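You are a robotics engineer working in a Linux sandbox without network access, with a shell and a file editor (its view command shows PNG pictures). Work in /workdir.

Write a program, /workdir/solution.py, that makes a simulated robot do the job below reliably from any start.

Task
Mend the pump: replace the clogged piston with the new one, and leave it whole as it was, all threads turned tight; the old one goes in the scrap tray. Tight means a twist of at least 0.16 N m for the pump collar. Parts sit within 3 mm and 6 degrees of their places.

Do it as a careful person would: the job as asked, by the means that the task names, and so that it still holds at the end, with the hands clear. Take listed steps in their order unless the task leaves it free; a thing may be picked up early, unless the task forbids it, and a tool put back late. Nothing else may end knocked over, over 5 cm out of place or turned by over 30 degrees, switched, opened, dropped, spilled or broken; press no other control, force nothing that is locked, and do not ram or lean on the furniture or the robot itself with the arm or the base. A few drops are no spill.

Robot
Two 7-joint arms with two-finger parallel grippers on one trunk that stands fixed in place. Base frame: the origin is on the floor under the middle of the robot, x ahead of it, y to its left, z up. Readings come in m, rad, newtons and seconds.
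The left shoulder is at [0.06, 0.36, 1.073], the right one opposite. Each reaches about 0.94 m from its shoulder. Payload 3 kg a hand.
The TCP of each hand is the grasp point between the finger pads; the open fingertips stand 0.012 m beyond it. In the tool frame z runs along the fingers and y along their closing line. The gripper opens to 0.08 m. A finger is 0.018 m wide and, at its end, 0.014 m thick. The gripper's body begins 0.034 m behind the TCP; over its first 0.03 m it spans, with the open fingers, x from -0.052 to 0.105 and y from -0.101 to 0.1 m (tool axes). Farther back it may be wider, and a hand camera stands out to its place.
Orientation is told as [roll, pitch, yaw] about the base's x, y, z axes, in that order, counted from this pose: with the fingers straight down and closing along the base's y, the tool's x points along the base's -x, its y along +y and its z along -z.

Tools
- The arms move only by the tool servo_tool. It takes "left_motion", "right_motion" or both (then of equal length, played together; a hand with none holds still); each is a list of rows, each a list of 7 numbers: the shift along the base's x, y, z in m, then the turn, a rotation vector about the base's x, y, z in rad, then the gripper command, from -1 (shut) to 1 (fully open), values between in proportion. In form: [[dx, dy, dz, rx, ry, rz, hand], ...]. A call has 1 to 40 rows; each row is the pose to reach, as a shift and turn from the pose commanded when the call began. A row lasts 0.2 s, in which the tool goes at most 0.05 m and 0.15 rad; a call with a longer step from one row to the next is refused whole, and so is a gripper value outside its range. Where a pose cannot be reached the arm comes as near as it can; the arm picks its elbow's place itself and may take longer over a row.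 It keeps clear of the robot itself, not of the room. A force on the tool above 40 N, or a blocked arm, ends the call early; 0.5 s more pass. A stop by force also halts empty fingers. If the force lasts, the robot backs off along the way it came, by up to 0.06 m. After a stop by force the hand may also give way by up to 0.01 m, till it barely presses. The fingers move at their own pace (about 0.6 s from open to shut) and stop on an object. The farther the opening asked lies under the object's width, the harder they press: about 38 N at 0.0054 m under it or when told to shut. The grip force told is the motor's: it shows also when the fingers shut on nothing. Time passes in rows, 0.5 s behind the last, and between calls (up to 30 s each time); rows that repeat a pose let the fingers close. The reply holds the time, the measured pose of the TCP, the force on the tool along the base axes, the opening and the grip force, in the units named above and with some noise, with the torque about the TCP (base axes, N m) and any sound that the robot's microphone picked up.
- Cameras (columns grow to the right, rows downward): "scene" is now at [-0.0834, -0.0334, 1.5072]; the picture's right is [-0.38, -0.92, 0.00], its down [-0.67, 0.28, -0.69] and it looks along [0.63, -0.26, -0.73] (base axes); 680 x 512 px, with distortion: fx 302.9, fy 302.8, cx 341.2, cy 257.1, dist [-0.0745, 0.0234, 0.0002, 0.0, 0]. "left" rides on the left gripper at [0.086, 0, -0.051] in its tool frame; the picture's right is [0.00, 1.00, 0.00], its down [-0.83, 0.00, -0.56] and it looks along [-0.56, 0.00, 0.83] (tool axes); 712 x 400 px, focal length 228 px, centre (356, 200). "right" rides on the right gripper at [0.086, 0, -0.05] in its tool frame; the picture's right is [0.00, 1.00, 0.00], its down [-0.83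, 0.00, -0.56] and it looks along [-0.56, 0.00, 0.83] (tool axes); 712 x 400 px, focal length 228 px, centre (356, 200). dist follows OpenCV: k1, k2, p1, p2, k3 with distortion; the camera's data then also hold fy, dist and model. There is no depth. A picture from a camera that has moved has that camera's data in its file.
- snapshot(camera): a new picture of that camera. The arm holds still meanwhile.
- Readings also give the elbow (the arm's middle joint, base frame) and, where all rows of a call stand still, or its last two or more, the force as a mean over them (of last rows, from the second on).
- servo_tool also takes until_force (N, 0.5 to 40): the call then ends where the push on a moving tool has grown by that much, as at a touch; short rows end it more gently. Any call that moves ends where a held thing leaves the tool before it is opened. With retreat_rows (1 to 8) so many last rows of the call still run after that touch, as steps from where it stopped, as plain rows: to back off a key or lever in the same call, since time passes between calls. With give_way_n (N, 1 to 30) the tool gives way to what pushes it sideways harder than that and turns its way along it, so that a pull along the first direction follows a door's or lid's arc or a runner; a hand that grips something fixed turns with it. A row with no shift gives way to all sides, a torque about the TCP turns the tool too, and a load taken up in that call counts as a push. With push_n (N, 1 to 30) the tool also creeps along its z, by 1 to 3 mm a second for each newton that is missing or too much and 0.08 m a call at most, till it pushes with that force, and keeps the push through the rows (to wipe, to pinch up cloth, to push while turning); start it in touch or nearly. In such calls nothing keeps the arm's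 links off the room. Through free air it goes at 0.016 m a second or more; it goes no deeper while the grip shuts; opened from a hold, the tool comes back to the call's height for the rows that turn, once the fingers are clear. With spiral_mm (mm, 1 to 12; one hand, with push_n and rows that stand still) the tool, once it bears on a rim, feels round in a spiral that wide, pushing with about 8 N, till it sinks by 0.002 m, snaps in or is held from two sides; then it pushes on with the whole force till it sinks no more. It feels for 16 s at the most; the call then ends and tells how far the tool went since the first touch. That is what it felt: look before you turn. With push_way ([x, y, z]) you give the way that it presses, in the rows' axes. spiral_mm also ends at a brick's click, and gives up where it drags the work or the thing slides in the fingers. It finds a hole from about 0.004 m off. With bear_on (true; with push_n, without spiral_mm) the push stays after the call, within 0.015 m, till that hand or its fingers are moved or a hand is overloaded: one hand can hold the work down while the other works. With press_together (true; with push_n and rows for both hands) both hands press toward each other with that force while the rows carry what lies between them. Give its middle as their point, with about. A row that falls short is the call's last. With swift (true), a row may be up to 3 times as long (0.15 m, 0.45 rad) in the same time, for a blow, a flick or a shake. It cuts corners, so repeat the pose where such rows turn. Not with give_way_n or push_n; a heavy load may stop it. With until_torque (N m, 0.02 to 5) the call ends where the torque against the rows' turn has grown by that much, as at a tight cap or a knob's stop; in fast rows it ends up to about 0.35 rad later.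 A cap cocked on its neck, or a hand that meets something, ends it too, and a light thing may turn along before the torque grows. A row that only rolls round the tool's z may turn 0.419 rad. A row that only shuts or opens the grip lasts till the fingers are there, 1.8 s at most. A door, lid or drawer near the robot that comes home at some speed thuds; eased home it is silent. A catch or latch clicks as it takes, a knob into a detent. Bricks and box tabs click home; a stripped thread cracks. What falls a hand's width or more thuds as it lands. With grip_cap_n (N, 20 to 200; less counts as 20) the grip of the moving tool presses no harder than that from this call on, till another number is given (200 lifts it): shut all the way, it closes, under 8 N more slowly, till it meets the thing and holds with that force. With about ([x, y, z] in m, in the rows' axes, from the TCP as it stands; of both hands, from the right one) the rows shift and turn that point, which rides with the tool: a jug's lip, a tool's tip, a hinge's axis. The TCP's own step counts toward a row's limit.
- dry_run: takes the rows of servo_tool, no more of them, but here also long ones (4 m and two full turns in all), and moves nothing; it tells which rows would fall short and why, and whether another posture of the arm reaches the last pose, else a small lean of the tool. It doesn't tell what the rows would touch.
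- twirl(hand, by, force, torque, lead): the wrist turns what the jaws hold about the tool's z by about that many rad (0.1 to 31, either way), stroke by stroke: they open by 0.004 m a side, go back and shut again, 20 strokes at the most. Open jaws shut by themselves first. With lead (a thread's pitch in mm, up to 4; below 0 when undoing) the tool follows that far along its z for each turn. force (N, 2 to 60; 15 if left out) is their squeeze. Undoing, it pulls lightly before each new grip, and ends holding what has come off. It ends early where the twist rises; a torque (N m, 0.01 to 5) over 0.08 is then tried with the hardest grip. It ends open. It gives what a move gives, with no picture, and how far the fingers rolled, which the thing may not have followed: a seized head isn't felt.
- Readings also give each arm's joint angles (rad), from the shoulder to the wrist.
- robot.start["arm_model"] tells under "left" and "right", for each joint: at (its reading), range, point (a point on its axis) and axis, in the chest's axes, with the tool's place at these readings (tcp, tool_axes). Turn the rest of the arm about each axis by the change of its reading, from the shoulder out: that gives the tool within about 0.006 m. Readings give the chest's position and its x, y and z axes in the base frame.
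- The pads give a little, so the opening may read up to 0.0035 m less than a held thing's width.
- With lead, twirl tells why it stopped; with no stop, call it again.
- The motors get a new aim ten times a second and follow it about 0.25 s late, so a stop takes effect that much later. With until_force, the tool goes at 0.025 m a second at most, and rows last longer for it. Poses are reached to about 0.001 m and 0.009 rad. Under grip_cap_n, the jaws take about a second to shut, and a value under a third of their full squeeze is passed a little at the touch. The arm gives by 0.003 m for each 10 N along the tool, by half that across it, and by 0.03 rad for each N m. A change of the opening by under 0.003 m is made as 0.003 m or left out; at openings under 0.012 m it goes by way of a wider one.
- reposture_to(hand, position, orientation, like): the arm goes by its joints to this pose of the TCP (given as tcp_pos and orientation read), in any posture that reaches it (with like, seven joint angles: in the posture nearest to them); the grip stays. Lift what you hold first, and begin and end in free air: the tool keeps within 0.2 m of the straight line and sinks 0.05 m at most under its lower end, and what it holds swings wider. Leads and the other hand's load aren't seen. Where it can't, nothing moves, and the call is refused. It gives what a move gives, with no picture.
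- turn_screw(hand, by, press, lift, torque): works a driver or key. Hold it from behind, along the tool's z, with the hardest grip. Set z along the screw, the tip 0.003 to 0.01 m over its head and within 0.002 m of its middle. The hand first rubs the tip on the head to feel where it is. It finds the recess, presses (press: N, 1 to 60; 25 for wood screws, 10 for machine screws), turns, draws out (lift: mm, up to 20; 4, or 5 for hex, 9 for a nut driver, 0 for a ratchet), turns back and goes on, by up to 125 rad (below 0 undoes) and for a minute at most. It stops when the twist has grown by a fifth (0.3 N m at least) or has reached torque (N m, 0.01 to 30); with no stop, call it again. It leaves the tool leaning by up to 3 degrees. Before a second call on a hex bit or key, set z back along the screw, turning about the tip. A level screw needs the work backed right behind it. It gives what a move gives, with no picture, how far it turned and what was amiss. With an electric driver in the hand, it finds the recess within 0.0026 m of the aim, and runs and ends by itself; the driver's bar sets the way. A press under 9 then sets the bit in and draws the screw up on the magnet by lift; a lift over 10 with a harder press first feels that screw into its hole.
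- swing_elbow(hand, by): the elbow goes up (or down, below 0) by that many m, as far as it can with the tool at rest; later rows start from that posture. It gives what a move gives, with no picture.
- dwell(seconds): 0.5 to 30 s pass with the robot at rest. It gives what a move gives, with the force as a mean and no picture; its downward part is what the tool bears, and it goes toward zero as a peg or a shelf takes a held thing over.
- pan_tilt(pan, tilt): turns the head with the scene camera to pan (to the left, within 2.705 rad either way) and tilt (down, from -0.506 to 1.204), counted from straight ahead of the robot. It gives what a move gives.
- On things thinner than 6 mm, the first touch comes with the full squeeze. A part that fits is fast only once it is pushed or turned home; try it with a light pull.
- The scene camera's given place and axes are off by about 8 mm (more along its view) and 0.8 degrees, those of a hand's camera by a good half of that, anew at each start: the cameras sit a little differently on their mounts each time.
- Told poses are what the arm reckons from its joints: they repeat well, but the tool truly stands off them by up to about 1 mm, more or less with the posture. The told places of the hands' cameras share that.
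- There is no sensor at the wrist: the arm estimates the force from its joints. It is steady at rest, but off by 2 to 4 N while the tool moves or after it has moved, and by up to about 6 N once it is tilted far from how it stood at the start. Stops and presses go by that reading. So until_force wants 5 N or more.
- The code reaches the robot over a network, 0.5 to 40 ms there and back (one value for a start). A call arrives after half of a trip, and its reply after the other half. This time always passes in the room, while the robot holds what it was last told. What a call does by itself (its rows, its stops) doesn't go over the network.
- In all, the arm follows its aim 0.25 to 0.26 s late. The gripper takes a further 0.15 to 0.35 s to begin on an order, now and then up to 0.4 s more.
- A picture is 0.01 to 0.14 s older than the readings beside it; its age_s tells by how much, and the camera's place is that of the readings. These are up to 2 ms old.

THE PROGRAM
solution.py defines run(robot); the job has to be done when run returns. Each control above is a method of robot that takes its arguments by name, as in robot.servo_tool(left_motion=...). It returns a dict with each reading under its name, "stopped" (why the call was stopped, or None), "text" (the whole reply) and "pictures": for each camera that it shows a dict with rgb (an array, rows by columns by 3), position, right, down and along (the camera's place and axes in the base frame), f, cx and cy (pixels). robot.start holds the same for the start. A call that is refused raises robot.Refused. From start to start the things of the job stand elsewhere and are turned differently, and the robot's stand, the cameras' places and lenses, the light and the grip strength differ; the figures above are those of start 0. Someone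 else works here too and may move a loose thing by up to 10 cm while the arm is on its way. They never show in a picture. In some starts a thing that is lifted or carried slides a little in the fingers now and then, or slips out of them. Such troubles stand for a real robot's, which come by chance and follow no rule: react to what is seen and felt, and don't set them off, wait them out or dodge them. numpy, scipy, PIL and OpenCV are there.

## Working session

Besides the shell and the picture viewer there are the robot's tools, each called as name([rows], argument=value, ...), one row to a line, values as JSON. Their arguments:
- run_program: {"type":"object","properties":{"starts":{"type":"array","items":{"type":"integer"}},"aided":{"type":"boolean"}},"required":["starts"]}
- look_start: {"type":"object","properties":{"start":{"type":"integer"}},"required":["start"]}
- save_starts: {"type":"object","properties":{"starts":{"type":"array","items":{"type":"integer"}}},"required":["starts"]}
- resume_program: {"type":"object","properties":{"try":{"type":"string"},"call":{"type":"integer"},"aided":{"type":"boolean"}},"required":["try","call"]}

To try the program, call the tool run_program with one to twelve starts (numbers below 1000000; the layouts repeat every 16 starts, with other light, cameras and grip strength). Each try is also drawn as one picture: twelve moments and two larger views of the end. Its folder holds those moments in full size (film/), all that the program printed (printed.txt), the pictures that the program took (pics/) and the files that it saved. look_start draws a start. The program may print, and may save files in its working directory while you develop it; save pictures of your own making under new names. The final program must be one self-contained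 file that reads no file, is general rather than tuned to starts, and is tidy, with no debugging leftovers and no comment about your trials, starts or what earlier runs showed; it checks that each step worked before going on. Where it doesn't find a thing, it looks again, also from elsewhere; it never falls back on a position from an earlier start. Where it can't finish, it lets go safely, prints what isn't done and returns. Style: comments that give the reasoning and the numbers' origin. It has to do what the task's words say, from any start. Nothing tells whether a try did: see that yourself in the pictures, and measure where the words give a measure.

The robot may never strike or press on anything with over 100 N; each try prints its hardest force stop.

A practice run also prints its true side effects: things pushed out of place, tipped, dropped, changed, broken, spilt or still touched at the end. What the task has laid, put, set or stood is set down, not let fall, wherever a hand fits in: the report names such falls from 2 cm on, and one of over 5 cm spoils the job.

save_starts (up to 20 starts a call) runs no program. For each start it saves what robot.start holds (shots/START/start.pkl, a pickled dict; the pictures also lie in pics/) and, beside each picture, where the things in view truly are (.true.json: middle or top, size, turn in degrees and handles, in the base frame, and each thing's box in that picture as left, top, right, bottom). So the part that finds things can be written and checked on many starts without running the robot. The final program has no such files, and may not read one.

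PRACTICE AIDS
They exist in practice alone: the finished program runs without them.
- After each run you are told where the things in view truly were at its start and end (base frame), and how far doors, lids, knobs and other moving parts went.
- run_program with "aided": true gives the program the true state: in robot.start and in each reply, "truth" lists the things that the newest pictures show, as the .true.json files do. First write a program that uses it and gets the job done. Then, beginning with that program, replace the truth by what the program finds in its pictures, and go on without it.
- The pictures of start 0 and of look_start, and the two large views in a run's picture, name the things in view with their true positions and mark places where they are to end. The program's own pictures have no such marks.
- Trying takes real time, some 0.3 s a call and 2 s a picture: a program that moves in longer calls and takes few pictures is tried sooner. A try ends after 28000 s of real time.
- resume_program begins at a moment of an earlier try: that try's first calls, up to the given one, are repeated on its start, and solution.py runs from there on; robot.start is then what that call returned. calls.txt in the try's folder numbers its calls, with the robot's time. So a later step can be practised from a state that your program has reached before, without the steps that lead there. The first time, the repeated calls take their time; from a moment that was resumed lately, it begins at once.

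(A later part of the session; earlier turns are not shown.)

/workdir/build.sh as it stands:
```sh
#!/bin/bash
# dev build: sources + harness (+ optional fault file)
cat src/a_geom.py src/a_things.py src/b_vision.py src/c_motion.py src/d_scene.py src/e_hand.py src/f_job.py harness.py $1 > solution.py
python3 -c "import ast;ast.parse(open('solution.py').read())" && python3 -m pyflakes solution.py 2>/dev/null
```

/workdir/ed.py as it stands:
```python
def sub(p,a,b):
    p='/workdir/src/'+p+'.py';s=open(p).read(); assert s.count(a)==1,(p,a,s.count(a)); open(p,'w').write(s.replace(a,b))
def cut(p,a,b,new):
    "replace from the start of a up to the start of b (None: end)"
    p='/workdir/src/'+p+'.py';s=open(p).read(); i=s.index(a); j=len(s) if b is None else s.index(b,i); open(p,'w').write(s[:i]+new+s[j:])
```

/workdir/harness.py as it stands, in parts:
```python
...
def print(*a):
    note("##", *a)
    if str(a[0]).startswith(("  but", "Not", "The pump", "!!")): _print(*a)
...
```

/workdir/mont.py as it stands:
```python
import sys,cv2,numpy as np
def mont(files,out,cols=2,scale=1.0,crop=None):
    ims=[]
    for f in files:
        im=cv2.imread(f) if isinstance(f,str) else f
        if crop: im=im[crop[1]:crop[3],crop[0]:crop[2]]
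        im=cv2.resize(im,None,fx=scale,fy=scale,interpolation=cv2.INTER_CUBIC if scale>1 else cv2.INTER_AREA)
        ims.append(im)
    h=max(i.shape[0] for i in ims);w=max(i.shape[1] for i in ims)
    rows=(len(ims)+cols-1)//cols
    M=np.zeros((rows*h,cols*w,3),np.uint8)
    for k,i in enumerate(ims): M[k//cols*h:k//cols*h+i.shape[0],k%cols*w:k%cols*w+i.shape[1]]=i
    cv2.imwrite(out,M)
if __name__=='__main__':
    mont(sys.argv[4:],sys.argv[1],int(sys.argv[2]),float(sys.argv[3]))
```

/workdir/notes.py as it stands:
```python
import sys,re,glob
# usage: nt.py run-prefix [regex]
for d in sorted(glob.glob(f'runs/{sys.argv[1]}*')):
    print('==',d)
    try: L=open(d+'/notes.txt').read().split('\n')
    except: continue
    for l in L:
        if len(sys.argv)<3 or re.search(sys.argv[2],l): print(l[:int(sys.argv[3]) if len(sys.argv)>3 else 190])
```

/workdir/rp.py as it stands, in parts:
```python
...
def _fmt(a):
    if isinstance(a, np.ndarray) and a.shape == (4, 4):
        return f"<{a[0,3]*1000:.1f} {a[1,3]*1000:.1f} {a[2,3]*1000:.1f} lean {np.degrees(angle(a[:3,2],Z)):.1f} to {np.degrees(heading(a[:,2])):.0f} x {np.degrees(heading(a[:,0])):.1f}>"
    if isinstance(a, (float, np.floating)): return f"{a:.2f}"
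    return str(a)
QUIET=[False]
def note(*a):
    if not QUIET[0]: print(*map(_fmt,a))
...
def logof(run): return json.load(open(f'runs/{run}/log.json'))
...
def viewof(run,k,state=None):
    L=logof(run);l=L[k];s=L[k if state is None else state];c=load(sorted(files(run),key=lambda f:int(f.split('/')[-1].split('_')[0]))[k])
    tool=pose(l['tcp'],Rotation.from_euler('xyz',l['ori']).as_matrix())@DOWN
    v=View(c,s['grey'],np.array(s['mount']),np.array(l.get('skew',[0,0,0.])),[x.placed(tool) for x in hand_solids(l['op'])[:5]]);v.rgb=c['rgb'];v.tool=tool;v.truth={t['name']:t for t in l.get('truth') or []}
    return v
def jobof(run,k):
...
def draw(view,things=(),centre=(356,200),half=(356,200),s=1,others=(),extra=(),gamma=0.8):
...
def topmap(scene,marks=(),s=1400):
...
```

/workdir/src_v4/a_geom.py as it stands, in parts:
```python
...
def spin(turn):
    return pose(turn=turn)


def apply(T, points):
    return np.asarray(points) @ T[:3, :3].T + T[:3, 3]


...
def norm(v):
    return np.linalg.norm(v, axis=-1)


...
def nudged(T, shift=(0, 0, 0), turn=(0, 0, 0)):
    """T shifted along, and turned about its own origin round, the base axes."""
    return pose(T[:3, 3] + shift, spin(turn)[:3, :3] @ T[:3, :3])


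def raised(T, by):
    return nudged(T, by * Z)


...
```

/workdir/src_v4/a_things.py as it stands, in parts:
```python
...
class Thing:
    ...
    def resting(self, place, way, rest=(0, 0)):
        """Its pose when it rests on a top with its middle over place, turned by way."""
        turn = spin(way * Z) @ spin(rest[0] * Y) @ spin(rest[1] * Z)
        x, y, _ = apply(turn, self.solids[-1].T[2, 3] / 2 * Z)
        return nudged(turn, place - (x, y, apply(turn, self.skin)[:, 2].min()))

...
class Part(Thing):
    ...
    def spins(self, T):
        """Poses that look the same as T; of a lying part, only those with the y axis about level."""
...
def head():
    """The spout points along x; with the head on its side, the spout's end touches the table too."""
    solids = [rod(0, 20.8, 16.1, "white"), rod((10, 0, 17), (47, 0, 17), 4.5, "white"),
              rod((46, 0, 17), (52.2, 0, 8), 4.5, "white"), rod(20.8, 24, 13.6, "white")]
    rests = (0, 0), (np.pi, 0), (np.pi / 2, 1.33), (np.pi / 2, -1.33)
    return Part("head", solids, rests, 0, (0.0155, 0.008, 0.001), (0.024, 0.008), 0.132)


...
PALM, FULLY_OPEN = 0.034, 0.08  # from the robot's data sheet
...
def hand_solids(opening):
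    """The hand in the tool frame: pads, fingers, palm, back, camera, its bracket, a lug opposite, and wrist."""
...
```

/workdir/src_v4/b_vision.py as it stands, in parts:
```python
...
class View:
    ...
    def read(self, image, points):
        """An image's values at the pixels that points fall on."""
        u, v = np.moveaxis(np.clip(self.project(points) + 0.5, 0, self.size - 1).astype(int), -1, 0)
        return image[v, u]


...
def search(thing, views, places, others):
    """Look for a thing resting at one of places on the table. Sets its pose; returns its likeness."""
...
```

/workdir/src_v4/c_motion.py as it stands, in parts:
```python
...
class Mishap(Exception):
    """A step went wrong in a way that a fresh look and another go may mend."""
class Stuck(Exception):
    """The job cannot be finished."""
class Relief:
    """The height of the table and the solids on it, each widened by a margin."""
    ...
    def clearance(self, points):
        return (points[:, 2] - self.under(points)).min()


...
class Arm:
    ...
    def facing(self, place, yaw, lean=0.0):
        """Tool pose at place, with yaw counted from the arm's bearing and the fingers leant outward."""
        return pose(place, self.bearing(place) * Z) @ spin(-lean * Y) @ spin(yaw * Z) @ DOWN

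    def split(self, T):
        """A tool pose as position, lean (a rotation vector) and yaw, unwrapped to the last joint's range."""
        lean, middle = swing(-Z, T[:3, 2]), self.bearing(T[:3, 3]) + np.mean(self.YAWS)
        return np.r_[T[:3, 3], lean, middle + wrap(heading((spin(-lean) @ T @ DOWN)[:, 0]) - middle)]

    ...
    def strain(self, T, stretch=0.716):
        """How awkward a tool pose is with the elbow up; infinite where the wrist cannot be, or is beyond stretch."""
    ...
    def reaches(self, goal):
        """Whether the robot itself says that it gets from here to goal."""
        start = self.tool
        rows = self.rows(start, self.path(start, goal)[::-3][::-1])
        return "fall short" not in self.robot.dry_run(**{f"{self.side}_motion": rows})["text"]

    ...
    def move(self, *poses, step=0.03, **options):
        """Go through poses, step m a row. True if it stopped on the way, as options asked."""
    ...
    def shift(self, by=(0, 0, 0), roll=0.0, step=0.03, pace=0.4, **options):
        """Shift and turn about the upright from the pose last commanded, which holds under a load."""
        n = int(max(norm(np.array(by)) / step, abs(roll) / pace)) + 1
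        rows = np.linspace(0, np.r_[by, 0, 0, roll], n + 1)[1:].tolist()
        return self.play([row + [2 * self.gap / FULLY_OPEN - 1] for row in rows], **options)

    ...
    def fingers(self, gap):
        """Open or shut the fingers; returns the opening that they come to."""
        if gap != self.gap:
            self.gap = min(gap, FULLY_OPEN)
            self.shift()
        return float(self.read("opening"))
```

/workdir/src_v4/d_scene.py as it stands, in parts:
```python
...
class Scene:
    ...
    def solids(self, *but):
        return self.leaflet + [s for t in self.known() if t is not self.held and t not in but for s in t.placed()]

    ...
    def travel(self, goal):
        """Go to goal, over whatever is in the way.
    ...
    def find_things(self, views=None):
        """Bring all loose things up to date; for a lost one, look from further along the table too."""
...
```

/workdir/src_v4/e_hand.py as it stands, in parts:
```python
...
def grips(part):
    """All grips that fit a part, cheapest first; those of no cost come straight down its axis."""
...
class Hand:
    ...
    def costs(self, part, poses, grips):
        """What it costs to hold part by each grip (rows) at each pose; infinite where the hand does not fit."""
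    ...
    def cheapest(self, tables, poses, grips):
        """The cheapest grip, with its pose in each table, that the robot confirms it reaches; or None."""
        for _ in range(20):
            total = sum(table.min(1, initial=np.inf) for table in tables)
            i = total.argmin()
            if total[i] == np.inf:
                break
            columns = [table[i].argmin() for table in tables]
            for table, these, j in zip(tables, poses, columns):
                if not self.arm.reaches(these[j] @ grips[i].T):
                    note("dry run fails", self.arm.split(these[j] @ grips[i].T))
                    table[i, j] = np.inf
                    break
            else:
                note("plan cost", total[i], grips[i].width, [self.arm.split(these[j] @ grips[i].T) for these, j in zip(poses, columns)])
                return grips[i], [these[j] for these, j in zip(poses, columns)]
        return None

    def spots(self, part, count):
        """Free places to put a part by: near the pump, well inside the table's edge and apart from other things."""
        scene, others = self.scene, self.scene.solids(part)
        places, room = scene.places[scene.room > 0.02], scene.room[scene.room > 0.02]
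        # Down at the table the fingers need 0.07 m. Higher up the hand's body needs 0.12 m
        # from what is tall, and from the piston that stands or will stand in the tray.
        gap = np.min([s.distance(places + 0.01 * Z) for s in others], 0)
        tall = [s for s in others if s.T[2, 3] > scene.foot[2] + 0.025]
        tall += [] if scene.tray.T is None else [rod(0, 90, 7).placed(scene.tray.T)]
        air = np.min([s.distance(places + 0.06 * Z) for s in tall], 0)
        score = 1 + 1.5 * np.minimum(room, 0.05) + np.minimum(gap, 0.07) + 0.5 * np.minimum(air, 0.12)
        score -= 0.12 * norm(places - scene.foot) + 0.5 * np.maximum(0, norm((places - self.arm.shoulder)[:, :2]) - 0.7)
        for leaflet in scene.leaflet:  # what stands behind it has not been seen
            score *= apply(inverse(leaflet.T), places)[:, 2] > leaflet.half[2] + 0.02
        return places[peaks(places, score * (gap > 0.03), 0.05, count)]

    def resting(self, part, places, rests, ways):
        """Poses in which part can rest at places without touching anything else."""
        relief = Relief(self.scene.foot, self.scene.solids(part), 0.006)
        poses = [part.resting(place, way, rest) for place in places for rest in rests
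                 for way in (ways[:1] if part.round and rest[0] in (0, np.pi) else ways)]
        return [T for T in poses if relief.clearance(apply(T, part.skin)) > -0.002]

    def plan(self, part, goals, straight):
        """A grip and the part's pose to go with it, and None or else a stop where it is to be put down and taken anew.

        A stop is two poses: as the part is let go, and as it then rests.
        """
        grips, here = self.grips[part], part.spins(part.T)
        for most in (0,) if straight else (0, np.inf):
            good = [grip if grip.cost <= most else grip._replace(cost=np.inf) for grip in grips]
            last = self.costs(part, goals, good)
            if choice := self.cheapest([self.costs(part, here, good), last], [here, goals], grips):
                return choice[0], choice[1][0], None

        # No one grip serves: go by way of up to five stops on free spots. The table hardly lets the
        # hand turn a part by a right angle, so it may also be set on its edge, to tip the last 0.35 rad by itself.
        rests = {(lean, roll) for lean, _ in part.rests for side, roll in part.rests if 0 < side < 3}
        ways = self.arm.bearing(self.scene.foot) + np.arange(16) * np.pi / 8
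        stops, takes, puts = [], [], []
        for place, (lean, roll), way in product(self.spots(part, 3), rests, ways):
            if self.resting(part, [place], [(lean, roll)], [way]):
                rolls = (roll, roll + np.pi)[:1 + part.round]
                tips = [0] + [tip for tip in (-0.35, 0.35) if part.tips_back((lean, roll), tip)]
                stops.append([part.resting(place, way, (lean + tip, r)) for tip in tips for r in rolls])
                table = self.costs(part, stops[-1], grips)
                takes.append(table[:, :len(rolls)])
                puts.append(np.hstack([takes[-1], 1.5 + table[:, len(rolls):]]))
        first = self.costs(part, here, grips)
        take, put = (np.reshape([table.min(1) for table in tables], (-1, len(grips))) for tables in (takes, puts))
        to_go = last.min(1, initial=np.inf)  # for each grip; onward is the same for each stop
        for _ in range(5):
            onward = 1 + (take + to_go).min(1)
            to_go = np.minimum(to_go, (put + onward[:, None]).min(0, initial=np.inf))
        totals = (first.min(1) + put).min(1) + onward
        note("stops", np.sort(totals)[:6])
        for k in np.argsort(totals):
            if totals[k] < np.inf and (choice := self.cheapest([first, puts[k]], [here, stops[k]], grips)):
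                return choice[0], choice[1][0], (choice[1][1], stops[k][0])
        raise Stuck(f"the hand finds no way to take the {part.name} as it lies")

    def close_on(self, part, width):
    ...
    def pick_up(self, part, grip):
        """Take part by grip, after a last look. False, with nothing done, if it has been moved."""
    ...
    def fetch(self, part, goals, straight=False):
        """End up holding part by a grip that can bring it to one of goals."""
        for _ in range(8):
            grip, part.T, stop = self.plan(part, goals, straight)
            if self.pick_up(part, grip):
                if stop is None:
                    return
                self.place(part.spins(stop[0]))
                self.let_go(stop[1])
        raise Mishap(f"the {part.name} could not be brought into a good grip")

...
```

run_program(starts=[100,101,102,103,104,105,106,107,108,109,110,111], aided=false)

```text
start 100: the program ran to its end; ended at 423 s after 273 calls; force stops 0; side effects: none; picture: runs/026_start100/film.png
truly, at the start (base frame, m): new piston middle [0.827, 0.01, 0.782], turned -38.0 degrees; pump collar middle [0.7, -0.01, 0.834], turned 0.0 degrees; pump head middle [0.7, -0.03, 0.884], turned 0.0 degrees; clogged piston middle [0.7, -0.01, 0.84], turned 0.0 degrees; scrap top [0.44, -0.01, 0.744], turned 0.0 degrees; leaflet middle [0.679, 0.175, 0.873], turned 0.0 degrees; leaflet middle [0.655, 0.401, 0.873], turned -180.0 degrees; scrap tray middle [0.44, -0.01, 0.755], turned 0.0 degrees
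truly, at the end (base frame, m): new piston middle [0.7, -0.01, 0.84], turned -132.0 degrees; pump collar middle [0.7, -0.01, 0.834], turned -148.0 degrees; pump head middle [0.7, -0.03, 0.884], turned 0.0 degrees; clogged piston middle [0.44, -0.009, 0.786], turned 15.0 degrees; scrap top [0.44, -0.01, 0.744], turned 0.0 degrees; leaflet middle [0.679, 0.175, 0.873], turned 0.0 degrees; scrap tray middle [0.44, -0.01, 0.755], turned 0.0 degrees; splash guard middle [0.36, 0.543, 0.793], turned -180.0 degrees; splash guard middle [0.36, 0.578, 0.793], turned -180.0 degrees; splash guard middle [0.36, 0.612, 0.793], turned -180.0 degrees; splash guard middle [0.36, 0.647, 0.793], turned -180.0 degrees
The pump is mended and the clogged piston is in the scrap tray.

start 101: the program ran to its end; ended at 429 s after 271 calls; force stops 0; side effects: none; picture: runs/026_start101/film.png
truly, at the start (base frame, m): new piston middle [0.673, -0.159, 0.782], turned 135.0 degrees; pump collar middle [0.7, -0.06, 0.834], turned 0.0 degrees; pump head middle [0.7, -0.08, 0.884], turned 0.0 degrees; clogged piston middle [0.7, -0.06, 0.84], turned 0.0 degrees; scrap top [0.44, -0.06, 0.744], turned 0.0 degrees; leaflet middle [0.793, 0.095, 0.873], turned 0.0 degrees; leaflet middle [0.655, 0.351, 0.873], turned -180.0 degrees; scrap tray middle [0.44, -0.06, 0.755], turned 0.0 degrees
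truly, at the end (base frame, m): new piston middle [0.7, -0.06, 0.841], turned 143.0 degrees; pump collar middle [0.7, -0.06, 0.834], turned -84.0 degrees; pump head middle [0.7, -0.08, 0.884], turned 0.0 degrees; clogged piston middle [0.44, -0.056, 0.786], turned 15.0 degrees; scrap top [0.44, -0.06, 0.744], turned 0.0 degrees; leaflet middle [0.793, 0.095, 0.873], turned 0.0 degrees; scrap tray middle [0.44, -0.06, 0.755], turned 0.0 degrees; splash guard middle [0.36, 0.493, 0.793], turned -180.0 degrees; splash guard middle [0.36, 0.528, 0.793], turned -180.0 degrees; splash guard middle [0.36, 0.562, 0.793], turned -180.0 degrees; splash guard middle [0.36, 0.597, 0.793], turned -180.0 degrees
The pump is mended and the clogged piston is in the scrap tray.

start 102: the program ran to its end; ended at 558 s after 345 calls; force stops 0; side effects: none; picture: runs/026_start102/film.png
truly, at the start (base frame, m): new piston middle [0.917, -0.451, 0.782], turned -111.0 degrees; pump collar middle [0.771, -0.219, 0.834], turned -45.0 degrees; pump head middle [0.757, -0.233, 0.884], turned -45.0 degrees; clogged piston middle [0.771, -0.219, 0.84], turned -45.0 degrees; scrap top [0.587, -0.035, 0.744], turned -45.0 degrees; scrap tray middle [0.587, -0.035, 0.755], turned -45.0 degrees
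truly, at the end (base frame, m): new piston middle [0.771, -0.22, 0.841], turned 169.0 degrees; pump collar middle [0.771, -0.219, 0.834], turned 164.0 degrees; pump head middle [0.757, -0.233, 0.884], turned -45.0 degrees; clogged piston middle [0.589, -0.033, 0.786], turned -30.0 degrees; scrap top [0.587, -0.035, 0.744], turned -45.0 degrees; leaflet middle [0.898, -0.08, 0.873], turned -46.0 degrees; scrap tray middle [0.587, -0.035, 0.755], turned -45.0 degrees
  but: stopped in row 13 (right hand): the held thing left the tool; the commanded pose is now the measured one
The pump is mended and the clogged piston is in the scrap tray.

start 103: the program ran to its end; ended at 443 s after 274 calls; force stops 0; side effects: none; picture: runs/026_start103/film.png
truly, at the start (base frame, m): new piston middle [0.771, -0.29, 0.782], turned 175.0 degrees; pump collar middle [0.7, -0.21, 0.834], turned 0.0 degrees; pump head middle [0.7, -0.23, 0.884], turned 0.0 degrees; clogged piston middle [0.7, -0.21, 0.84], turned 0.0 degrees; scrap top [0.44, -0.21, 0.744], turned 0.0 degrees; leaflet middle [0.6, -0.017, 0.873], turned 1.0 degrees; leaflet middle [0.655, 0.201, 0.873], turned -180.0 degrees; scrap tray middle [0.44, -0.21, 0.755], turned 0.0 degrees
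truly, at the end (base frame, m): new piston middle [0.7, -0.21, 0.84], turned -156.0 degrees; pump collar middle [0.7, -0.21, 0.834], turned -150.0 degrees; pump head middle [0.7, -0.23, 0.884], turned 0.0 degrees; clogged piston middle [0.44, -0.211, 0.786], turned 15.0 degrees; scrap top [0.44, -0.21, 0.744], turned 0.0 degrees; leaflet middle [0.6, -0.017, 0.873], turned 1.0 degrees; scrap tray middle [0.44, -0.21, 0.755], turned 0.0 degrees; splash guard middle [0.36, 0.447, 0.793], turned -180.0 degrees; splash guard middle [0.36, 0.412, 0.793], turned -180.0 degrees; splash guard middle [0.36, 0.378, 0.793], turned -180.0 degrees; splash guard middle [0.36, 0.343, 0.793], turned -180.0 degrees
The pump is mended and the clogged piston is in the scrap tray.

start 104: the program ran to its end; ended at 415 s after 272 calls; force stops 0; side effects: none; picture: runs/026_start104/film.png
truly, at the start (base frame, m): new piston middle [0.764, -0.144, 0.782], turned -147.0 degrees; pump collar middle [0.7, -0.06, 0.834], turned 0.0 degrees; pump head middle [0.7, -0.08, 0.884], turned 0.0 degrees; clogged piston middle [0.7, -0.06, 0.84], turned 0.0 degrees; scrap top [0.44, -0.06, 0.744], turned 0.0 degrees; leaflet middle [0.701, 0.127, 0.873], turned 3.0 degrees; leaflet middle [0.655, 0.351, 0.873], turned 180.0 degrees; scrap tray middle [0.44, -0.06, 0.755], turned 0.0 degrees
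truly, at the end (base frame, m): new piston middle [0.7, -0.06, 0.84], turned -98.0 degrees; pump collar middle [0.7, -0.06, 0.834], turned -157.0 degrees; pump head middle [0.7, -0.08, 0.884], turned 0.0 degrees; clogged piston middle [0.439, -0.059, 0.786], turned 15.0 degrees; scrap top [0.44, -0.06, 0.744], turned 0.0 degrees; leaflet middle [0.701, 0.127, 0.873], turned 3.0 degrees; scrap tray middle [0.44, -0.06, 0.755], turned 0.0 degrees; splash guard middle [0.36, 0.492, 0.793], turned 180.0 degrees; splash guard middle [0.36, 0.527, 0.793], turned 180.0 degrees; splash guard middle [0.36, 0.562, 0.793], turned 180.0 degrees; splash guard middle [0.36, 0.597, 0.793], turned 180.0 degrees
The pump is mended and the clogged piston is in the scrap tray.

start 105: the program ran to its end; ended at 449 s after 255 calls; force stops 0; side effects: none; picture: runs/026_start105/film.png
truly, at the start (base frame, m): new piston middle [0.859, 0.037, 0.782], turned -146.0 degrees; pump collar middle [0.7, -0.01, 0.834], turned 0.0 degrees; pump head middle [0.7, -0.03, 0.884], turned 0.0 degrees; clogged piston middle [0.7, -0.01, 0.84], turned 0.0 degrees; scrap top [0.44, -0.01, 0.744], turned 0.0 degrees; leaflet middle [0.684, 0.181, 0.873], turned 1.0 degrees; leaflet middle [0.655, 0.401, 0.873], turned -180.0 degrees; scrap tray middle [0.44, -0.01, 0.755], turned 0.0 degrees
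truly, at the end (base frame, m): new piston middle [0.699, -0.011, 0.84], turned -161.0 degrees; pump collar middle [0.7, -0.01, 0.834], turned -151.0 degrees; pump head middle [0.568, 0.016, 0.752], turned -83.0 degrees; clogged piston middle [0.439, -0.008, 0.786], turned 15.0 degrees; scrap top [0.44, -0.01, 0.744], turned 0.0 degrees; leaflet middle [0.684, 0.181, 0.873], turned 1.0 degrees; scrap tray middle [0.44, -0.01, 0.755], turned 0.0 degrees; splash guard middle [0.36, 0.543, 0.793], turned -180.0 degrees; splash guard middle [0.36, 0.578, 0.793], turned -180.0 degrees; splash guard middle [0.36, 0.612, 0.793], turned -180.0 degrees; splash guard middle [0.36, 0.647, 0.793], turned -180.0 degrees
  but: stopped in row 7 (right hand): the held thing left the tool; the commanded pose is now the measured one
Not finished, because the hand finds no way to take the head as it lies. Still to do: press the head on, and all after it.

start 106: the program ran to its end; ended at 428 s after 275 calls; force stops 0; side effects: none; picture: runs/026_start106/film.png
truly, at the start (base frame, m): new piston middle [0.791, -0.565, 0.782], turned 118.0 degrees; pump collar middle [0.7, -0.29, 0.834], turned -45.0 degrees; pump head middle [0.686, -0.304, 0.884], turned -45.0 degrees; clogged piston middle [0.7, -0.29, 0.84], turned -45.0 degrees; scrap top [0.516, -0.106, 0.744], turned -45.0 degrees; scrap tray middle [0.516, -0.106, 0.755], turned -45.0 degrees
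truly, at the end (base frame, m): new piston middle [0.7, -0.29, 0.841], turned 150.0 degrees; pump collar middle [0.7, -0.29, 0.834], turned 173.0 degrees; pump head middle [0.686, -0.304, 0.884], turned -45.0 degrees; clogged piston middle [0.52, -0.103, 0.786], turned -30.0 degrees; scrap top [0.516, -0.106, 0.744], turned -45.0 degrees; leaflet middle [0.821, -0.14, 0.873], turned -44.0 degrees; scrap tray middle [0.516, -0.106, 0.755], turned -45.0 degrees
The pump is mended and the clogged piston is in the scrap tray.

start 107: the program ran to its end; ended at 440 s after 275 calls; force stops 0; side effects: none; picture: runs/026_start107/film.png
truly, at the start (base frame, m): new piston middle [0.824, -0.252, 0.782], turned -31.0 degrees; pump collar middle [0.7, -0.16, 0.834], turned 0.0 degrees; pump head middle [0.7, -0.18, 0.884], turned 0.0 degrees; clogged piston middle [0.7, -0.16, 0.84], turned 0.0 degrees; scrap top [0.44, -0.16, 0.744], turned 0.0 degrees; leaflet middle [0.655, 0.251, 0.873], turned -180.0 degrees; leaflet middle [0.744, 0.025, 0.873], turned -3.0 degrees; scrap tray middle [0.44, -0.16, 0.755], turned 0.0 degrees
truly, at the end (base frame, m): new piston middle [0.7, -0.16, 0.841], turned -33.0 degrees; pump collar middle [0.7, -0.16, 0.834], turned -151.0 degrees; pump head middle [0.7, -0.18, 0.884], turned -1.0 degrees; clogged piston middle [0.44, -0.16, 0.786], turned 15.0 degrees; scrap top [0.44, -0.16, 0.744], turned 0.0 degrees; leaflet middle [0.744, 0.025, 0.873], turned -3.0 degrees; scrap tray middle [0.44, -0.16, 0.755], turned 0.0 degrees; splash guard middle [0.36, 0.497, 0.793], turned -180.0 degrees; splash guard middle [0.36, 0.462, 0.793], turned -180.0 degrees; splash guard middle [0.36, 0.428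, 0.793], turned -180.0 degrees; splash guard middle [0.36, 0.393, 0.793], turned -180.0 degrees
The pump is mended and the clogged piston is in the scrap tray.

start 108: the program ran to its end; ended at 437 s after 271 calls; force stops 0; side effects: none; picture: runs/026_start108/film.png
truly, at the start (base frame, m): new piston middle [0.81, -0.057, 0.782], turned 133.0 degrees; pump collar middle [0.7, -0.01, 0.834], turned 0.0 degrees; pump head middle [0.7, -0.03, 0.884], turned 0.0 degrees; clogged piston middle [0.7, -0.01, 0.84], turned 0.0 degrees; scrap top [0.44, -0.01, 0.744], turned 0.0 degrees; leaflet middle [0.621, 0.176, 0.873], turned 2.0 degrees; leaflet middle [0.655, 0.401, 0.873], turned -180.0 degrees; scrap tray middle [0.44, -0.01, 0.755], turned 0.0 degrees
truly, at the end (base frame, m): new piston middle [0.7, -0.01, 0.84], turned 45.0 degrees; pump collar middle [0.7, -0.01, 0.834], turned -147.0 degrees; pump head middle [0.7, -0.03, 0.884], turned 0.0 degrees; clogged piston middle [0.44, -0.009, 0.786], turned 15.0 degrees; scrap top [0.44, -0.01, 0.744], turned 0.0 degrees; leaflet middle [0.621, 0.176, 0.873], turned 2.0 degrees; scrap tray middle [0.44, -0.01, 0.755], turned 0.0 degrees; splash guard middle [0.36, 0.543, 0.793], turned -180.0 degrees; splash guard middle [0.36, 0.578, 0.793], turned -180.0 degrees; splash guard middle [0.36, 0.612, 0.793], turned -180.0 degrees; splash guard middle [0.36, 0.647, 0.793], turned -180.0 degrees
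The pump is mended and the clogged piston is in the scrap tray.

start 109: the program ran to its end; ended at 601 s after 390 calls; force stops 0; side effects: none; picture: runs/026_start109/film.png
truly, at the start (base frame, m): new piston middle [0.795, -0.023, 0.756], turned -100.0 degrees; pump collar middle [0.7, -0.01, 0.834], turned 0.0 degrees; pump head middle [0.7, -0.03, 0.884], turned 0.0 degrees; clogged piston middle [0.7, -0.01, 0.84], turned 0.0 degrees; scrap top [0.44, -0.01, 0.744], turned 0.0 degrees; leaflet middle [0.669, 0.182, 0.873], turned -1.0 degrees; leaflet middle [0.655, 0.401, 0.873], turned -180.0 degrees; scrap tray middle [0.44, -0.01, 0.755], turned 0.0 degrees
truly, at the end (base frame, m): new piston middle [0.7, -0.009, 0.84], turned 96.0 degrees; pump collar middle [0.7, -0.01, 0.834], turned -154.0 degrees; pump head middle [0.7, -0.029, 0.884], turned 0.0 degrees; clogged piston middle [0.439, -0.009, 0.786], turned 15.0 degrees; scrap top [0.44, -0.01, 0.744], turned 0.0 degrees; leaflet middle [0.669, 0.182, 0.873], turned -1.0 degrees; scrap tray middle [0.44, -0.01, 0.755], turned 0.0 degrees; splash guard middle [0.36, 0.543, 0.793], turned -180.0 degrees; splash guard middle [0.36, 0.578, 0.793], turned -180.0 degrees; splash guard middle [0.36, 0.612, 0.793], turned -180.0 degrees; splash guard middle [0.36, 0.647, 0.793], turned -180.0 degrees
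  but: stopped in row 1 (right hand): the held thing left the tool; the commanded pose is now the measured one
The pump is mended and the clogged piston is in the scrap tray.

start 110: the program ran to its end; ended at 434 s after 273 calls; force stops 0; side effects: none; picture: runs/026_start110/film.png
truly, at the start (base frame, m): new piston middle [0.71, -0.215, 0.782], turned 64.0 degrees; pump collar middle [0.7, -0.11, 0.834], turned 0.0 degrees; pump head middle [0.7, -0.13, 0.884], turned 0.0 degrees; clogged piston middle [0.7, -0.11, 0.84], turned 0.0 degrees; scrap top [0.44, -0.11, 0.744], turned 0.0 degrees; scrap tray middle [0.44, -0.11, 0.755], turned 0.0 degrees; leaflet middle [0.751, 0.085, 0.873], turned -1.0 degrees; leaflet middle [0.655, 0.301, 0.873], turned -180.0 degrees
truly, at the end (base frame, m): new piston middle [0.7, -0.11, 0.841], turned 65.0 degrees; pump collar middle [0.7, -0.11, 0.834], turned -121.0 degrees; pump head middle [0.7, -0.13, 0.884], turned -1.0 degrees; clogged piston middle [0.44, -0.111, 0.786], turned 0.0 degrees; scrap top [0.44, -0.11, 0.744], turned 0.0 degrees; leaflet middle [0.751, 0.085, 0.873], turned -1.0 degrees; scrap tray middle [0.44, -0.11, 0.755], turned 0.0 degrees; splash guard middle [0.36, 0.512, 0.793], turned -180.0 degrees; splash guard middle [0.36, 0.478, 0.793], turned -180.0 degrees; splash guard middle [0.36, 0.547, 0.793], turned -180.0 degrees; splash guard middle [0.36, 0.443, 0.793], turned -180.0 degrees
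The pump is mended and the clogged piston is in the scrap tray.

start 111: the program ran to its end; ended at 438 s after 275 calls; force stops 0; side effects: none; picture: runs/026_start111/film.png
truly, at the start (base frame, m): new piston middle [0.841, -0.011, 0.782], turned -38.0 degrees; pump collar middle [0.7, -0.06, 0.834], turned 0.0 degrees; pump head middle [0.7, -0.08, 0.884], turned 0.0 degrees; clogged piston middle [0.7, -0.06, 0.84], turned 0.0 degrees; scrap top [0.44, -0.06, 0.744], turned 0.0 degrees; leaflet middle [0.719, 0.127, 0.873], turned 0.0 degrees; leaflet middle [0.655, 0.351, 0.873], turned -180.0 degrees; scrap tray middle [0.44, -0.06, 0.755], turned 0.0 degrees
truly, at the end (base frame, m): new piston middle [0.701, -0.06, 0.84], turned -150.0 degrees; pump collar middle [0.7, -0.06, 0.834], turned -150.0 degrees; pump head middle [0.7, -0.08, 0.884], turned 0.0 degrees; clogged piston middle [0.44, -0.059, 0.786], turned 15.0 degrees; scrap top [0.44, -0.06, 0.744], turned 0.0 degrees; leaflet middle [0.719, 0.127, 0.873], turned 0.0 degrees; scrap tray middle [0.44, -0.06, 0.755], turned 0.0 degrees; splash guard middle [0.36, 0.493, 0.793], turned -180.0 degrees; splash guard middle [0.36, 0.528, 0.793], turned -180.0 degrees; splash guard middle [0.36, 0.562, 0.793], turned -180.0 degrees; splash guard middle [0.36, 0.597, 0.793], turned -180.0 degrees
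The pump is mended and the clogged piston is in the scrap tray.
```

```bash
cd /workdir; python3 notes.py 026_start105 "" 170 | tail -32; python3 notes.py 026_start102 "##|left" 120;  python3 notes.py 026_start109 "##|left" 120; cat > t34.py <<'EOF'
exec(open('rp.py').read())
run='026_start105';L=logof(run);k=len(L)-1
j=jobof(run,k);s=j.scene;print(_fmt(s.head.T))
ims=[draw(viewof(run,i,k),[s.head]) for i in (k-2,k)]
cv2.imwrite('v/a.png',np.vstack([np.hstack(ims),cv2.resize(topmap(s),(1424,838))[150:750]]))
EOF
python3 t34.py
```

```text
 243.9 p21 plan cost 0.00 0.01 [array([ 0.44, -0.01,  0.8 ,  0.  ,  0.  ,  0.  ,  1.05])]
 252.3 p22 held clogged piston 0.66 0.00 free 0.70 [-1.27 -0.22  0.09] [-0.08 -0.45 -0.02]
 252.3 p23 check scrap tray 0.71 <439.7 -8.5 739.7 lean 0.9 to 164 x -179.8> moved [-0.42  3.24 -0.02]
 252.3 p23 plan cost 0.00 0.01 [array([ 0.44, -0.01,  0.8 ,  0.  ,  0.  ,  0.  ,  1.05])]
 255.7 p24 held clogged piston 0.58 0.00 free 0.59 [-0.47 -0.55  0.05] [-0.12 -1.   -0.  ]
 261.0 p24 lowered clogged piston [-0.13 -0.15  0.3 ] [0. 0.]
 263.8 p25 check clogged piston 0.76 <440.0 -8.0 743.9 lean 0.1 to -70 x 60.2> moved [0.4  0.44 0.23]
 263.8 p25 ## put the new piston in
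 263.8 p25 plan cost 3.08 0.01 [array([ 0.86,  0.03,  0.81,  0.42, -0.43,  0.  ,  0.78]), array([ 0.69, -0.01,  0.87,  0.3 , -0.52,  0.  ,  0.52])]
 274.1 p26 check new piston 0.73 <860.6 37.2 738.9 lean 0.2 to -166 x 45.0> moved [ 0.67  0.44 -0.25]
 279.9 p26 plan cost 0.96 0.01 [array([ 0.69, -0.01,  0.87,  0.3 , -0.52,  0.  ,  0.52])]
 287.0 p27 held new piston 0.57 0.00 free 0.60 [ 0.71 -0.59 -0.67] [-0.36 -1.16  0.54]
 297.2 p27 lowered new piston [0.77 0.37 0.46] [0. 0.]
 300.1 p28 check new piston 0.78 <700.6 -10.8 797.8 lean 0.0 to 0 x 30.0> moved [ 0.28 -0.22  0.37]
 300.1 p28 ## put the collar on
 300.1 p28 plan cost 0.30 0.05 [array([ 0.59, -0.13,  0.76, -0.  ,  0.  ,  0.  ,  0.79]), array([ 0.7 , -0.01,  0.85,  0.  ,  0.  ,  0.  ,  0.79])]
 305.7 p29 check collar 0.85 <585.4 -126.9 738.4 lean 0.1 to 45 x 45.0> moved [-0.24 -0.19 -0.29]
 312.0 p29 plan cost 0.30 0.05 [array([ 0.7 , -0.01,  0.85,  0.  ,  0.  ,  0.  ,  0.79])]
 320.8 p30 held collar 0.83 0.00 free 0.89 [ 0.98 -0.38 -2.04] [-0.36  0.86 -0.09]
 331.9 p30 lowered collar [ 0.25 -0.08 -1.05] [0. 0.]
 334.8 p31 check collar 0.82 <700.7 -11.0 831.6 lean 0.7 to 56 x 45.0> moved [ 0.32 -0.39 -0.39]
 334.8 p31 ## tighten the collar
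 338.5 p32 check collar 0.87 <700.1 -11.2 831.5 lean 1.1 to 37 x 45.0> moved [-0.55 -0.14 -0.01]
 367.4 p32 > fingers rolled: 6.004
 392.6 p32 > fingers rolled: 3.194
 414.1 p32 proof True [-0.06  0.11  0.1 ]
 417.0 p33 check collar 0.88 <700.2 -10.8 822.4 lean 1.0 to -69 x 0.0> moved [-0.2  -0.14 -0.57]
 417.0 p33 home collar [-0.2  -0.14 -0.57] 0.96
 417.0 p33 ## press the head on
 417.0 p33 stops [inf inf inf inf inf inf]
 417.0 p33 ## Not finished, because the hand finds no way to take the head as it lies. Still to do: press the head on, and all after it.

== runs/026_start102
   0.0 p-1 ## find the pump
  66.5 p9  ## take the head off
  84.5 p10 ## put the head by
 102.1 p12 ## unscrew the collar
 181.9 p13 ## put the collar by
 199.3 p15 ## put the clogged piston in the tray
 232.0 p20 ## put the new piston in
 251.1 p21 > stopped in row 13 (right hand): the held thing left the tool; the commanded pose is now the measured one
 254.0 p21 ##   but: stopped in row 13 (right hand): the held thing left the tool; the commanded pose is now the measure
 254.0 p21 ## get clear
 295.1 p28 ## put the new piston in
 384.6 p34 ## put the collar on
 422.9 p37 ## tighten the collar
 504.9 p39 ## press the head on
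 537.9 p42 ## look the work over
 556.6 p46 ## The pump is mended and the clogged piston is in the scrap tray.
== runs/026_start109
   0.0 p-1 ## find the pump
  84.6 p12 ## take the head off
  97.2 p13 ## put the head by
 114.1 p15 ## unscrew the collar
 191.3 p16 ## put the collar by
 209.3 p18 ## put the clogged piston in the tray
 240.5 p23 ## put the new piston in
 373.9 p29 ## put the collar on
 412.5 p32 ## tighten the collar
 495.4 p34 ## press the head on
 507.1 p35 > stopped in row 1 (right hand): the held thing left the tool; the commanded pose is now the measured one
 507.6 p35 ##   but: stopped in row 1 (right hand): the held thing left the tool; the commanded pose is now the measured
 507.6 p35 ## get clear
 529.9 p39 ## press the head on
 580.0 p42 ## look the work over
 599.2 p46 ## The pump is mended and the clogged piston is in the scrap tray.
<548.2 12.7 762.9 lean 179.9 to 61 x 7.0>
```

View /workdir/v/a.png

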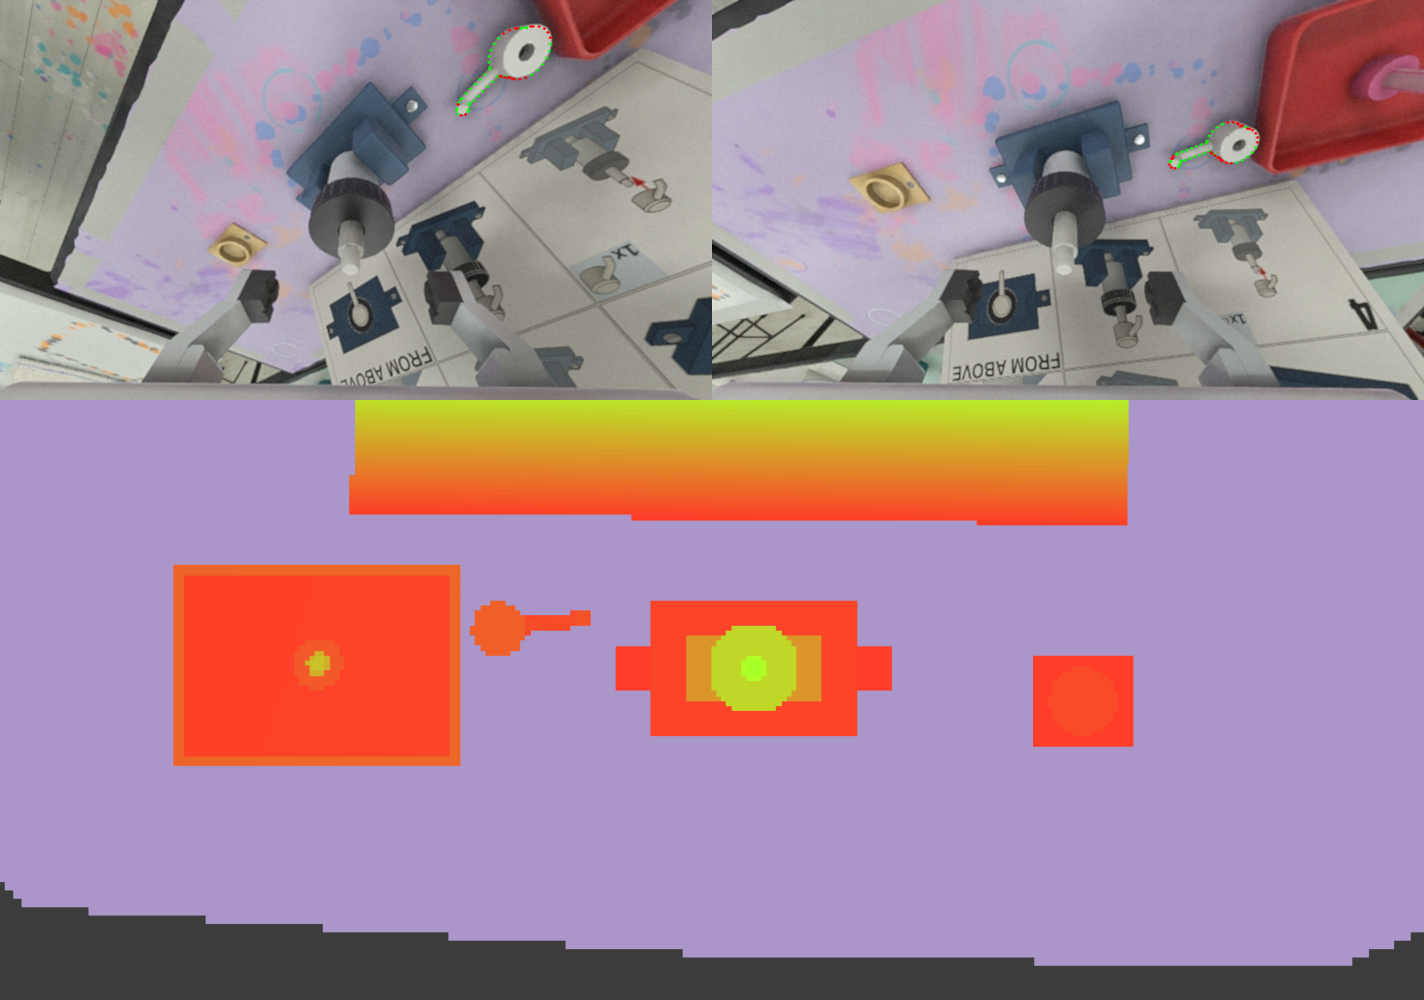

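```bash
cd /workdir; python3 - <<'EOF'
from ed import *
sub('e_hand','''        """A grip and the part's pose to go with it, and None or else a stop where it is to be put down and taken anew.

        A stop is two poses: as the part is let go, and as it then rests.
        """''','''        """A grip, the part's pose to go with it and, if needed, a stop to put it down and take it anew; or None.

        A stop is two poses: as the part is let go, and as it then rests.
        """''')
sub('e_hand','''        first = self.costs(part, here, grips)
''','')
sub('e_hand','''        # No one grip serves: go by way''','''        first = self.costs(part, here, grips)
        if first.min() == np.inf:
            return None
        # No one grip serves: go by way''')
sub('e_hand','''        raise Stuck(f"the hand finds no way to take the {part.name} as it lies")
''','''        return None

    def drag(self, part):
        """Slide a part out of a tight corner with one fingertip on top of it, which needs no room beside it."""
        scene, arm = self.scene, self.arm
        skin, body = apply(part.T, part.skin), apply(part.T, part.solids[0].skin(0.002))
        top = np.r_[body[:, :2].mean(0), body[:, 2].max()]
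        relief = Relief(scene.foot, scene.solids(part), 0.004)
        tools = []
        for gap, side, yaw, lean in product((0, FULLY_OPEN), (0, 1), np.arange(-1.8, 3.5, 0.15), np.arange(-4, 5) * 0.2):
            turn = arm.facing(top, yaw) @ spin(lean * Y)
            pad = apply(turn, hand_solids(gap)[side].skin(0.007))
            tool = nudged(turn, top - pad[pad[:, 2] < pad[:, 2].min() + 0.001].mean(0))
            if arm.strain(tool) < np.inf and relief.clearance(arm.body(tool, gap)) > 0.004:
                tools.append((arm.strain(tool), gap, tool))
        tools.sort(key=lambda t: t[0])
        # As far as it can towards a free spot. It may have to scrape past what it lies against.
        hard = Relief(scene.foot, scene.solids(part), 0)
        ways = [(spot - top) * (1, 1, 0) for spot in self.spots(part, 30)]
        for far, way in product((0.12, 0.08, 0.05, 0.03), ways):
            shifts = np.linspace(0 * Z, way * min(1, far / norm(way)), 9)[1:]
            if norm(way) < 0.03 or min(hard.clearance(skin + shift) for shift in shifts) < -0.004:
                continue
            for _, gap, tool in tools:
                clear = all(relief.clearance(arm.body(nudged(tool, shift), gap)) > 0.004 for shift in shifts)
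                if clear and arm.strain(nudged(tool, shifts[-1])) < np.inf and arm.reaches(tool):
                    note("drag", part.name, gap, arm.split(tool), 1000 * shifts[-1])
                    return self.slide(part, gap, tool, shifts[-1])
        raise Stuck(f"the hand finds no way to get at the {part.name} as it lies")

    def slide(self, part, gap, tool, by):
        scene, arm = self.scene, self.arm
        arm.fingers(gap)
        scene.travel(raised(tool, 0.02))
        if not arm.move(raised(tool, -0.006), step=0.002, until_force=5):
            raise Mishap(f"the fingertip does not feel the {part.name}")
        note("touched", 1000 * (arm.tool - tool)[:3, 3], arm.read("contact_force"))
        arm.shift(-0.0015 * Z)  # 5 N more
        arm.shift(by, step=0.005, until_force=20)
        note("slid", 1000 * (arm.tool - tool)[:3, 3], arm.read("contact_force"))
        part.T = nudged(part.T, by)
        arm.shift(self.HOVER * Z, step=0.01)
        scene.find_things()
''')
sub('e_hand','''            grip, part.T, stop = self.plan(part, goals, straight)
            if self.pick_up(part, grip):''','''            plan = self.plan(part, goals, straight)
            if plan is None:
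                self.drag(part)
                continue
            grip, part.T, stop = plan
            if self.pick_up(part, grip):''')
EOF
cat > t35.py <<'EOF'
exec(open('rp.py').read())
run='026_start105';L=logof(run);k=len(L)-1
j=jobof(run,k);s=j.scene;h=j.hand;t=time.time()
print(h.plan(s.head,[s.spout],True),time.time()-t)
h.slide=lambda *a:None
h.drag(s.head);print(time.time()-t)
EOF
python3 t35.py
```

```text
None 0.11263537406921387
drag head 0 [0.55 0.01 0.77 0.   0.   0.   0.95] [  31.12 -115.9    -0.  ]
1.6577849388122559
```

```bash
cd /workdir; cat > t36.py <<'EOF'
exec(open('rp.py').read())
import re,sys
from multiprocessing import Pool
def one(a):
    run,name,step=a;QUIET[0]=True
    N=open(f'runs/{run}/notes.txt').read()
    k=int(re.search(r'p(\d+) *## '+step,N)[1])
    j=jobof(run,k);s=j.scene;h=j.hand;part=getattr(s,name);rng=np.random.default_rng(1);res=[];t0=time.time()
    def slide(part,gap,tool,by): part.T=nudged(part.T,by)
    h.slide=slide
    while len(res)<40 and time.time()-t0<150:
        q=np.array([rng.uniform(-.2,.15),rng.uniform(-.15,.1),0]);rest=part.rests[rng.integers(1 if name=='new' else 0,len(part.rests))]
        P=h.resting(part,[apply(s.holder.T,q)],[rest],[rng.uniform(0,6.28)])
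        if not P: continue
        part.T=P[0];n=0
        try:
            while h.costs(part,part.spins(part.T),h.grips[part]).min()==np.inf and n<4: h.drag(part);n+=1
        except Stuck: n=9
        res.append((n,q[:2].round(2).tolist(),round(rest[0],1)))
    return a,np.bincount([r[0] for r in res]).tolist(),[r for r in res if r[0]>=4]
A=[(r,n,st) for r in sys.argv[1:] for n,st in (('head','press the head'),('collar','put the collar on'),('new','put the new piston in'))]
for r in Pool(2).imap(one,A,1): print(*r,flush=True)
EOF
timeout 570 python3 t36.py 026_start100 026_start106 026_start103
```

```text
('026_start100', 'head', 'press the head') [30, 10] []
('026_start100', 'collar', 'put the collar on') [36, 4] []
('026_start100', 'new', 'put the new piston in') [37, 2, 0, 0, 0, 0, 0, 0, 0, 1] [(9, [0.14, 0.03], 1.7)]
('026_start106', 'head', 'press the head') [36, 4] []
('026_start106', 'collar', 'put the collar on') [40] []
('026_start106', 'new', 'put the new piston in') [40] []
('026_start103', 'head', 'press the head') [34, 5, 0, 0, 0, 0, 0, 0, 0, 1] [(9, [0.01, 0.07], 0)]
('026_start103', 'collar', 'put the collar on') [40] []
('026_start103', 'new', 'put the new piston in') [39, 1] []
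```

```bash
cd /workdir; ./build.sh
```

```text
(no output)
```

run_program(starts=[105], aided=true)

```text
start 105: the program ran to its end; ended at 234 s after 157 calls; force stops 0; side effects: none; picture: runs/027_start105/film.png
truly, at the start (base frame, m): new piston middle [0.859, 0.037, 0.782], turned -146.0 degrees; pump collar middle [0.7, -0.01, 0.834], turned 0.0 degrees; pump head middle [0.7, -0.03, 0.884], turned 0.0 degrees; clogged piston middle [0.7, -0.01, 0.84], turned 0.0 degrees; scrap top [0.44, -0.01, 0.744], turned 0.0 degrees; leaflet middle [0.684, 0.181, 0.873], turned 1.0 degrees; leaflet middle [0.655, 0.401, 0.873], turned -180.0 degrees; scrap tray middle [0.44, -0.01, 0.755], turned 0.0 degrees
truly, at the end (base frame, m): new piston middle [0.859, 0.037, 0.782], turned -146.0 degrees; pump collar middle [0.712, -0.135, 0.75], turned -147.0 degrees; pump head middle [0.57, -0.135, 0.752], turned -61.0 degrees; clogged piston middle [0.44, -0.008, 0.786], turned 15.0 degrees; scrap top [0.44, -0.01, 0.744], turned 0.0 degrees; scrap tray middle [0.44, -0.01, 0.755], turned 0.0 degrees; leaflet middle [0.684, 0.181, 0.873], turned 1.0 degrees; splash guard middle [0.36, 0.543, 0.793], turned -180.0 degrees; splash guard middle [0.36, 0.578, 0.793], turned -180.0 degrees; splash guard middle [0.36, 0.612, 0.793], turned -180.0 degrees; splash guard middle [0.36, 0.647, 0.793], turned -180.0 degrees
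Not finished, because the hand finds no way to get at the new piston as it lies. Still to do: put the new piston in, and all after it.
```

```bash
cd /workdir; python3 notes.py 027_start105 "" 175 | sed -n '/press the head/,$p' | head -70
```

```text
(no output)
```

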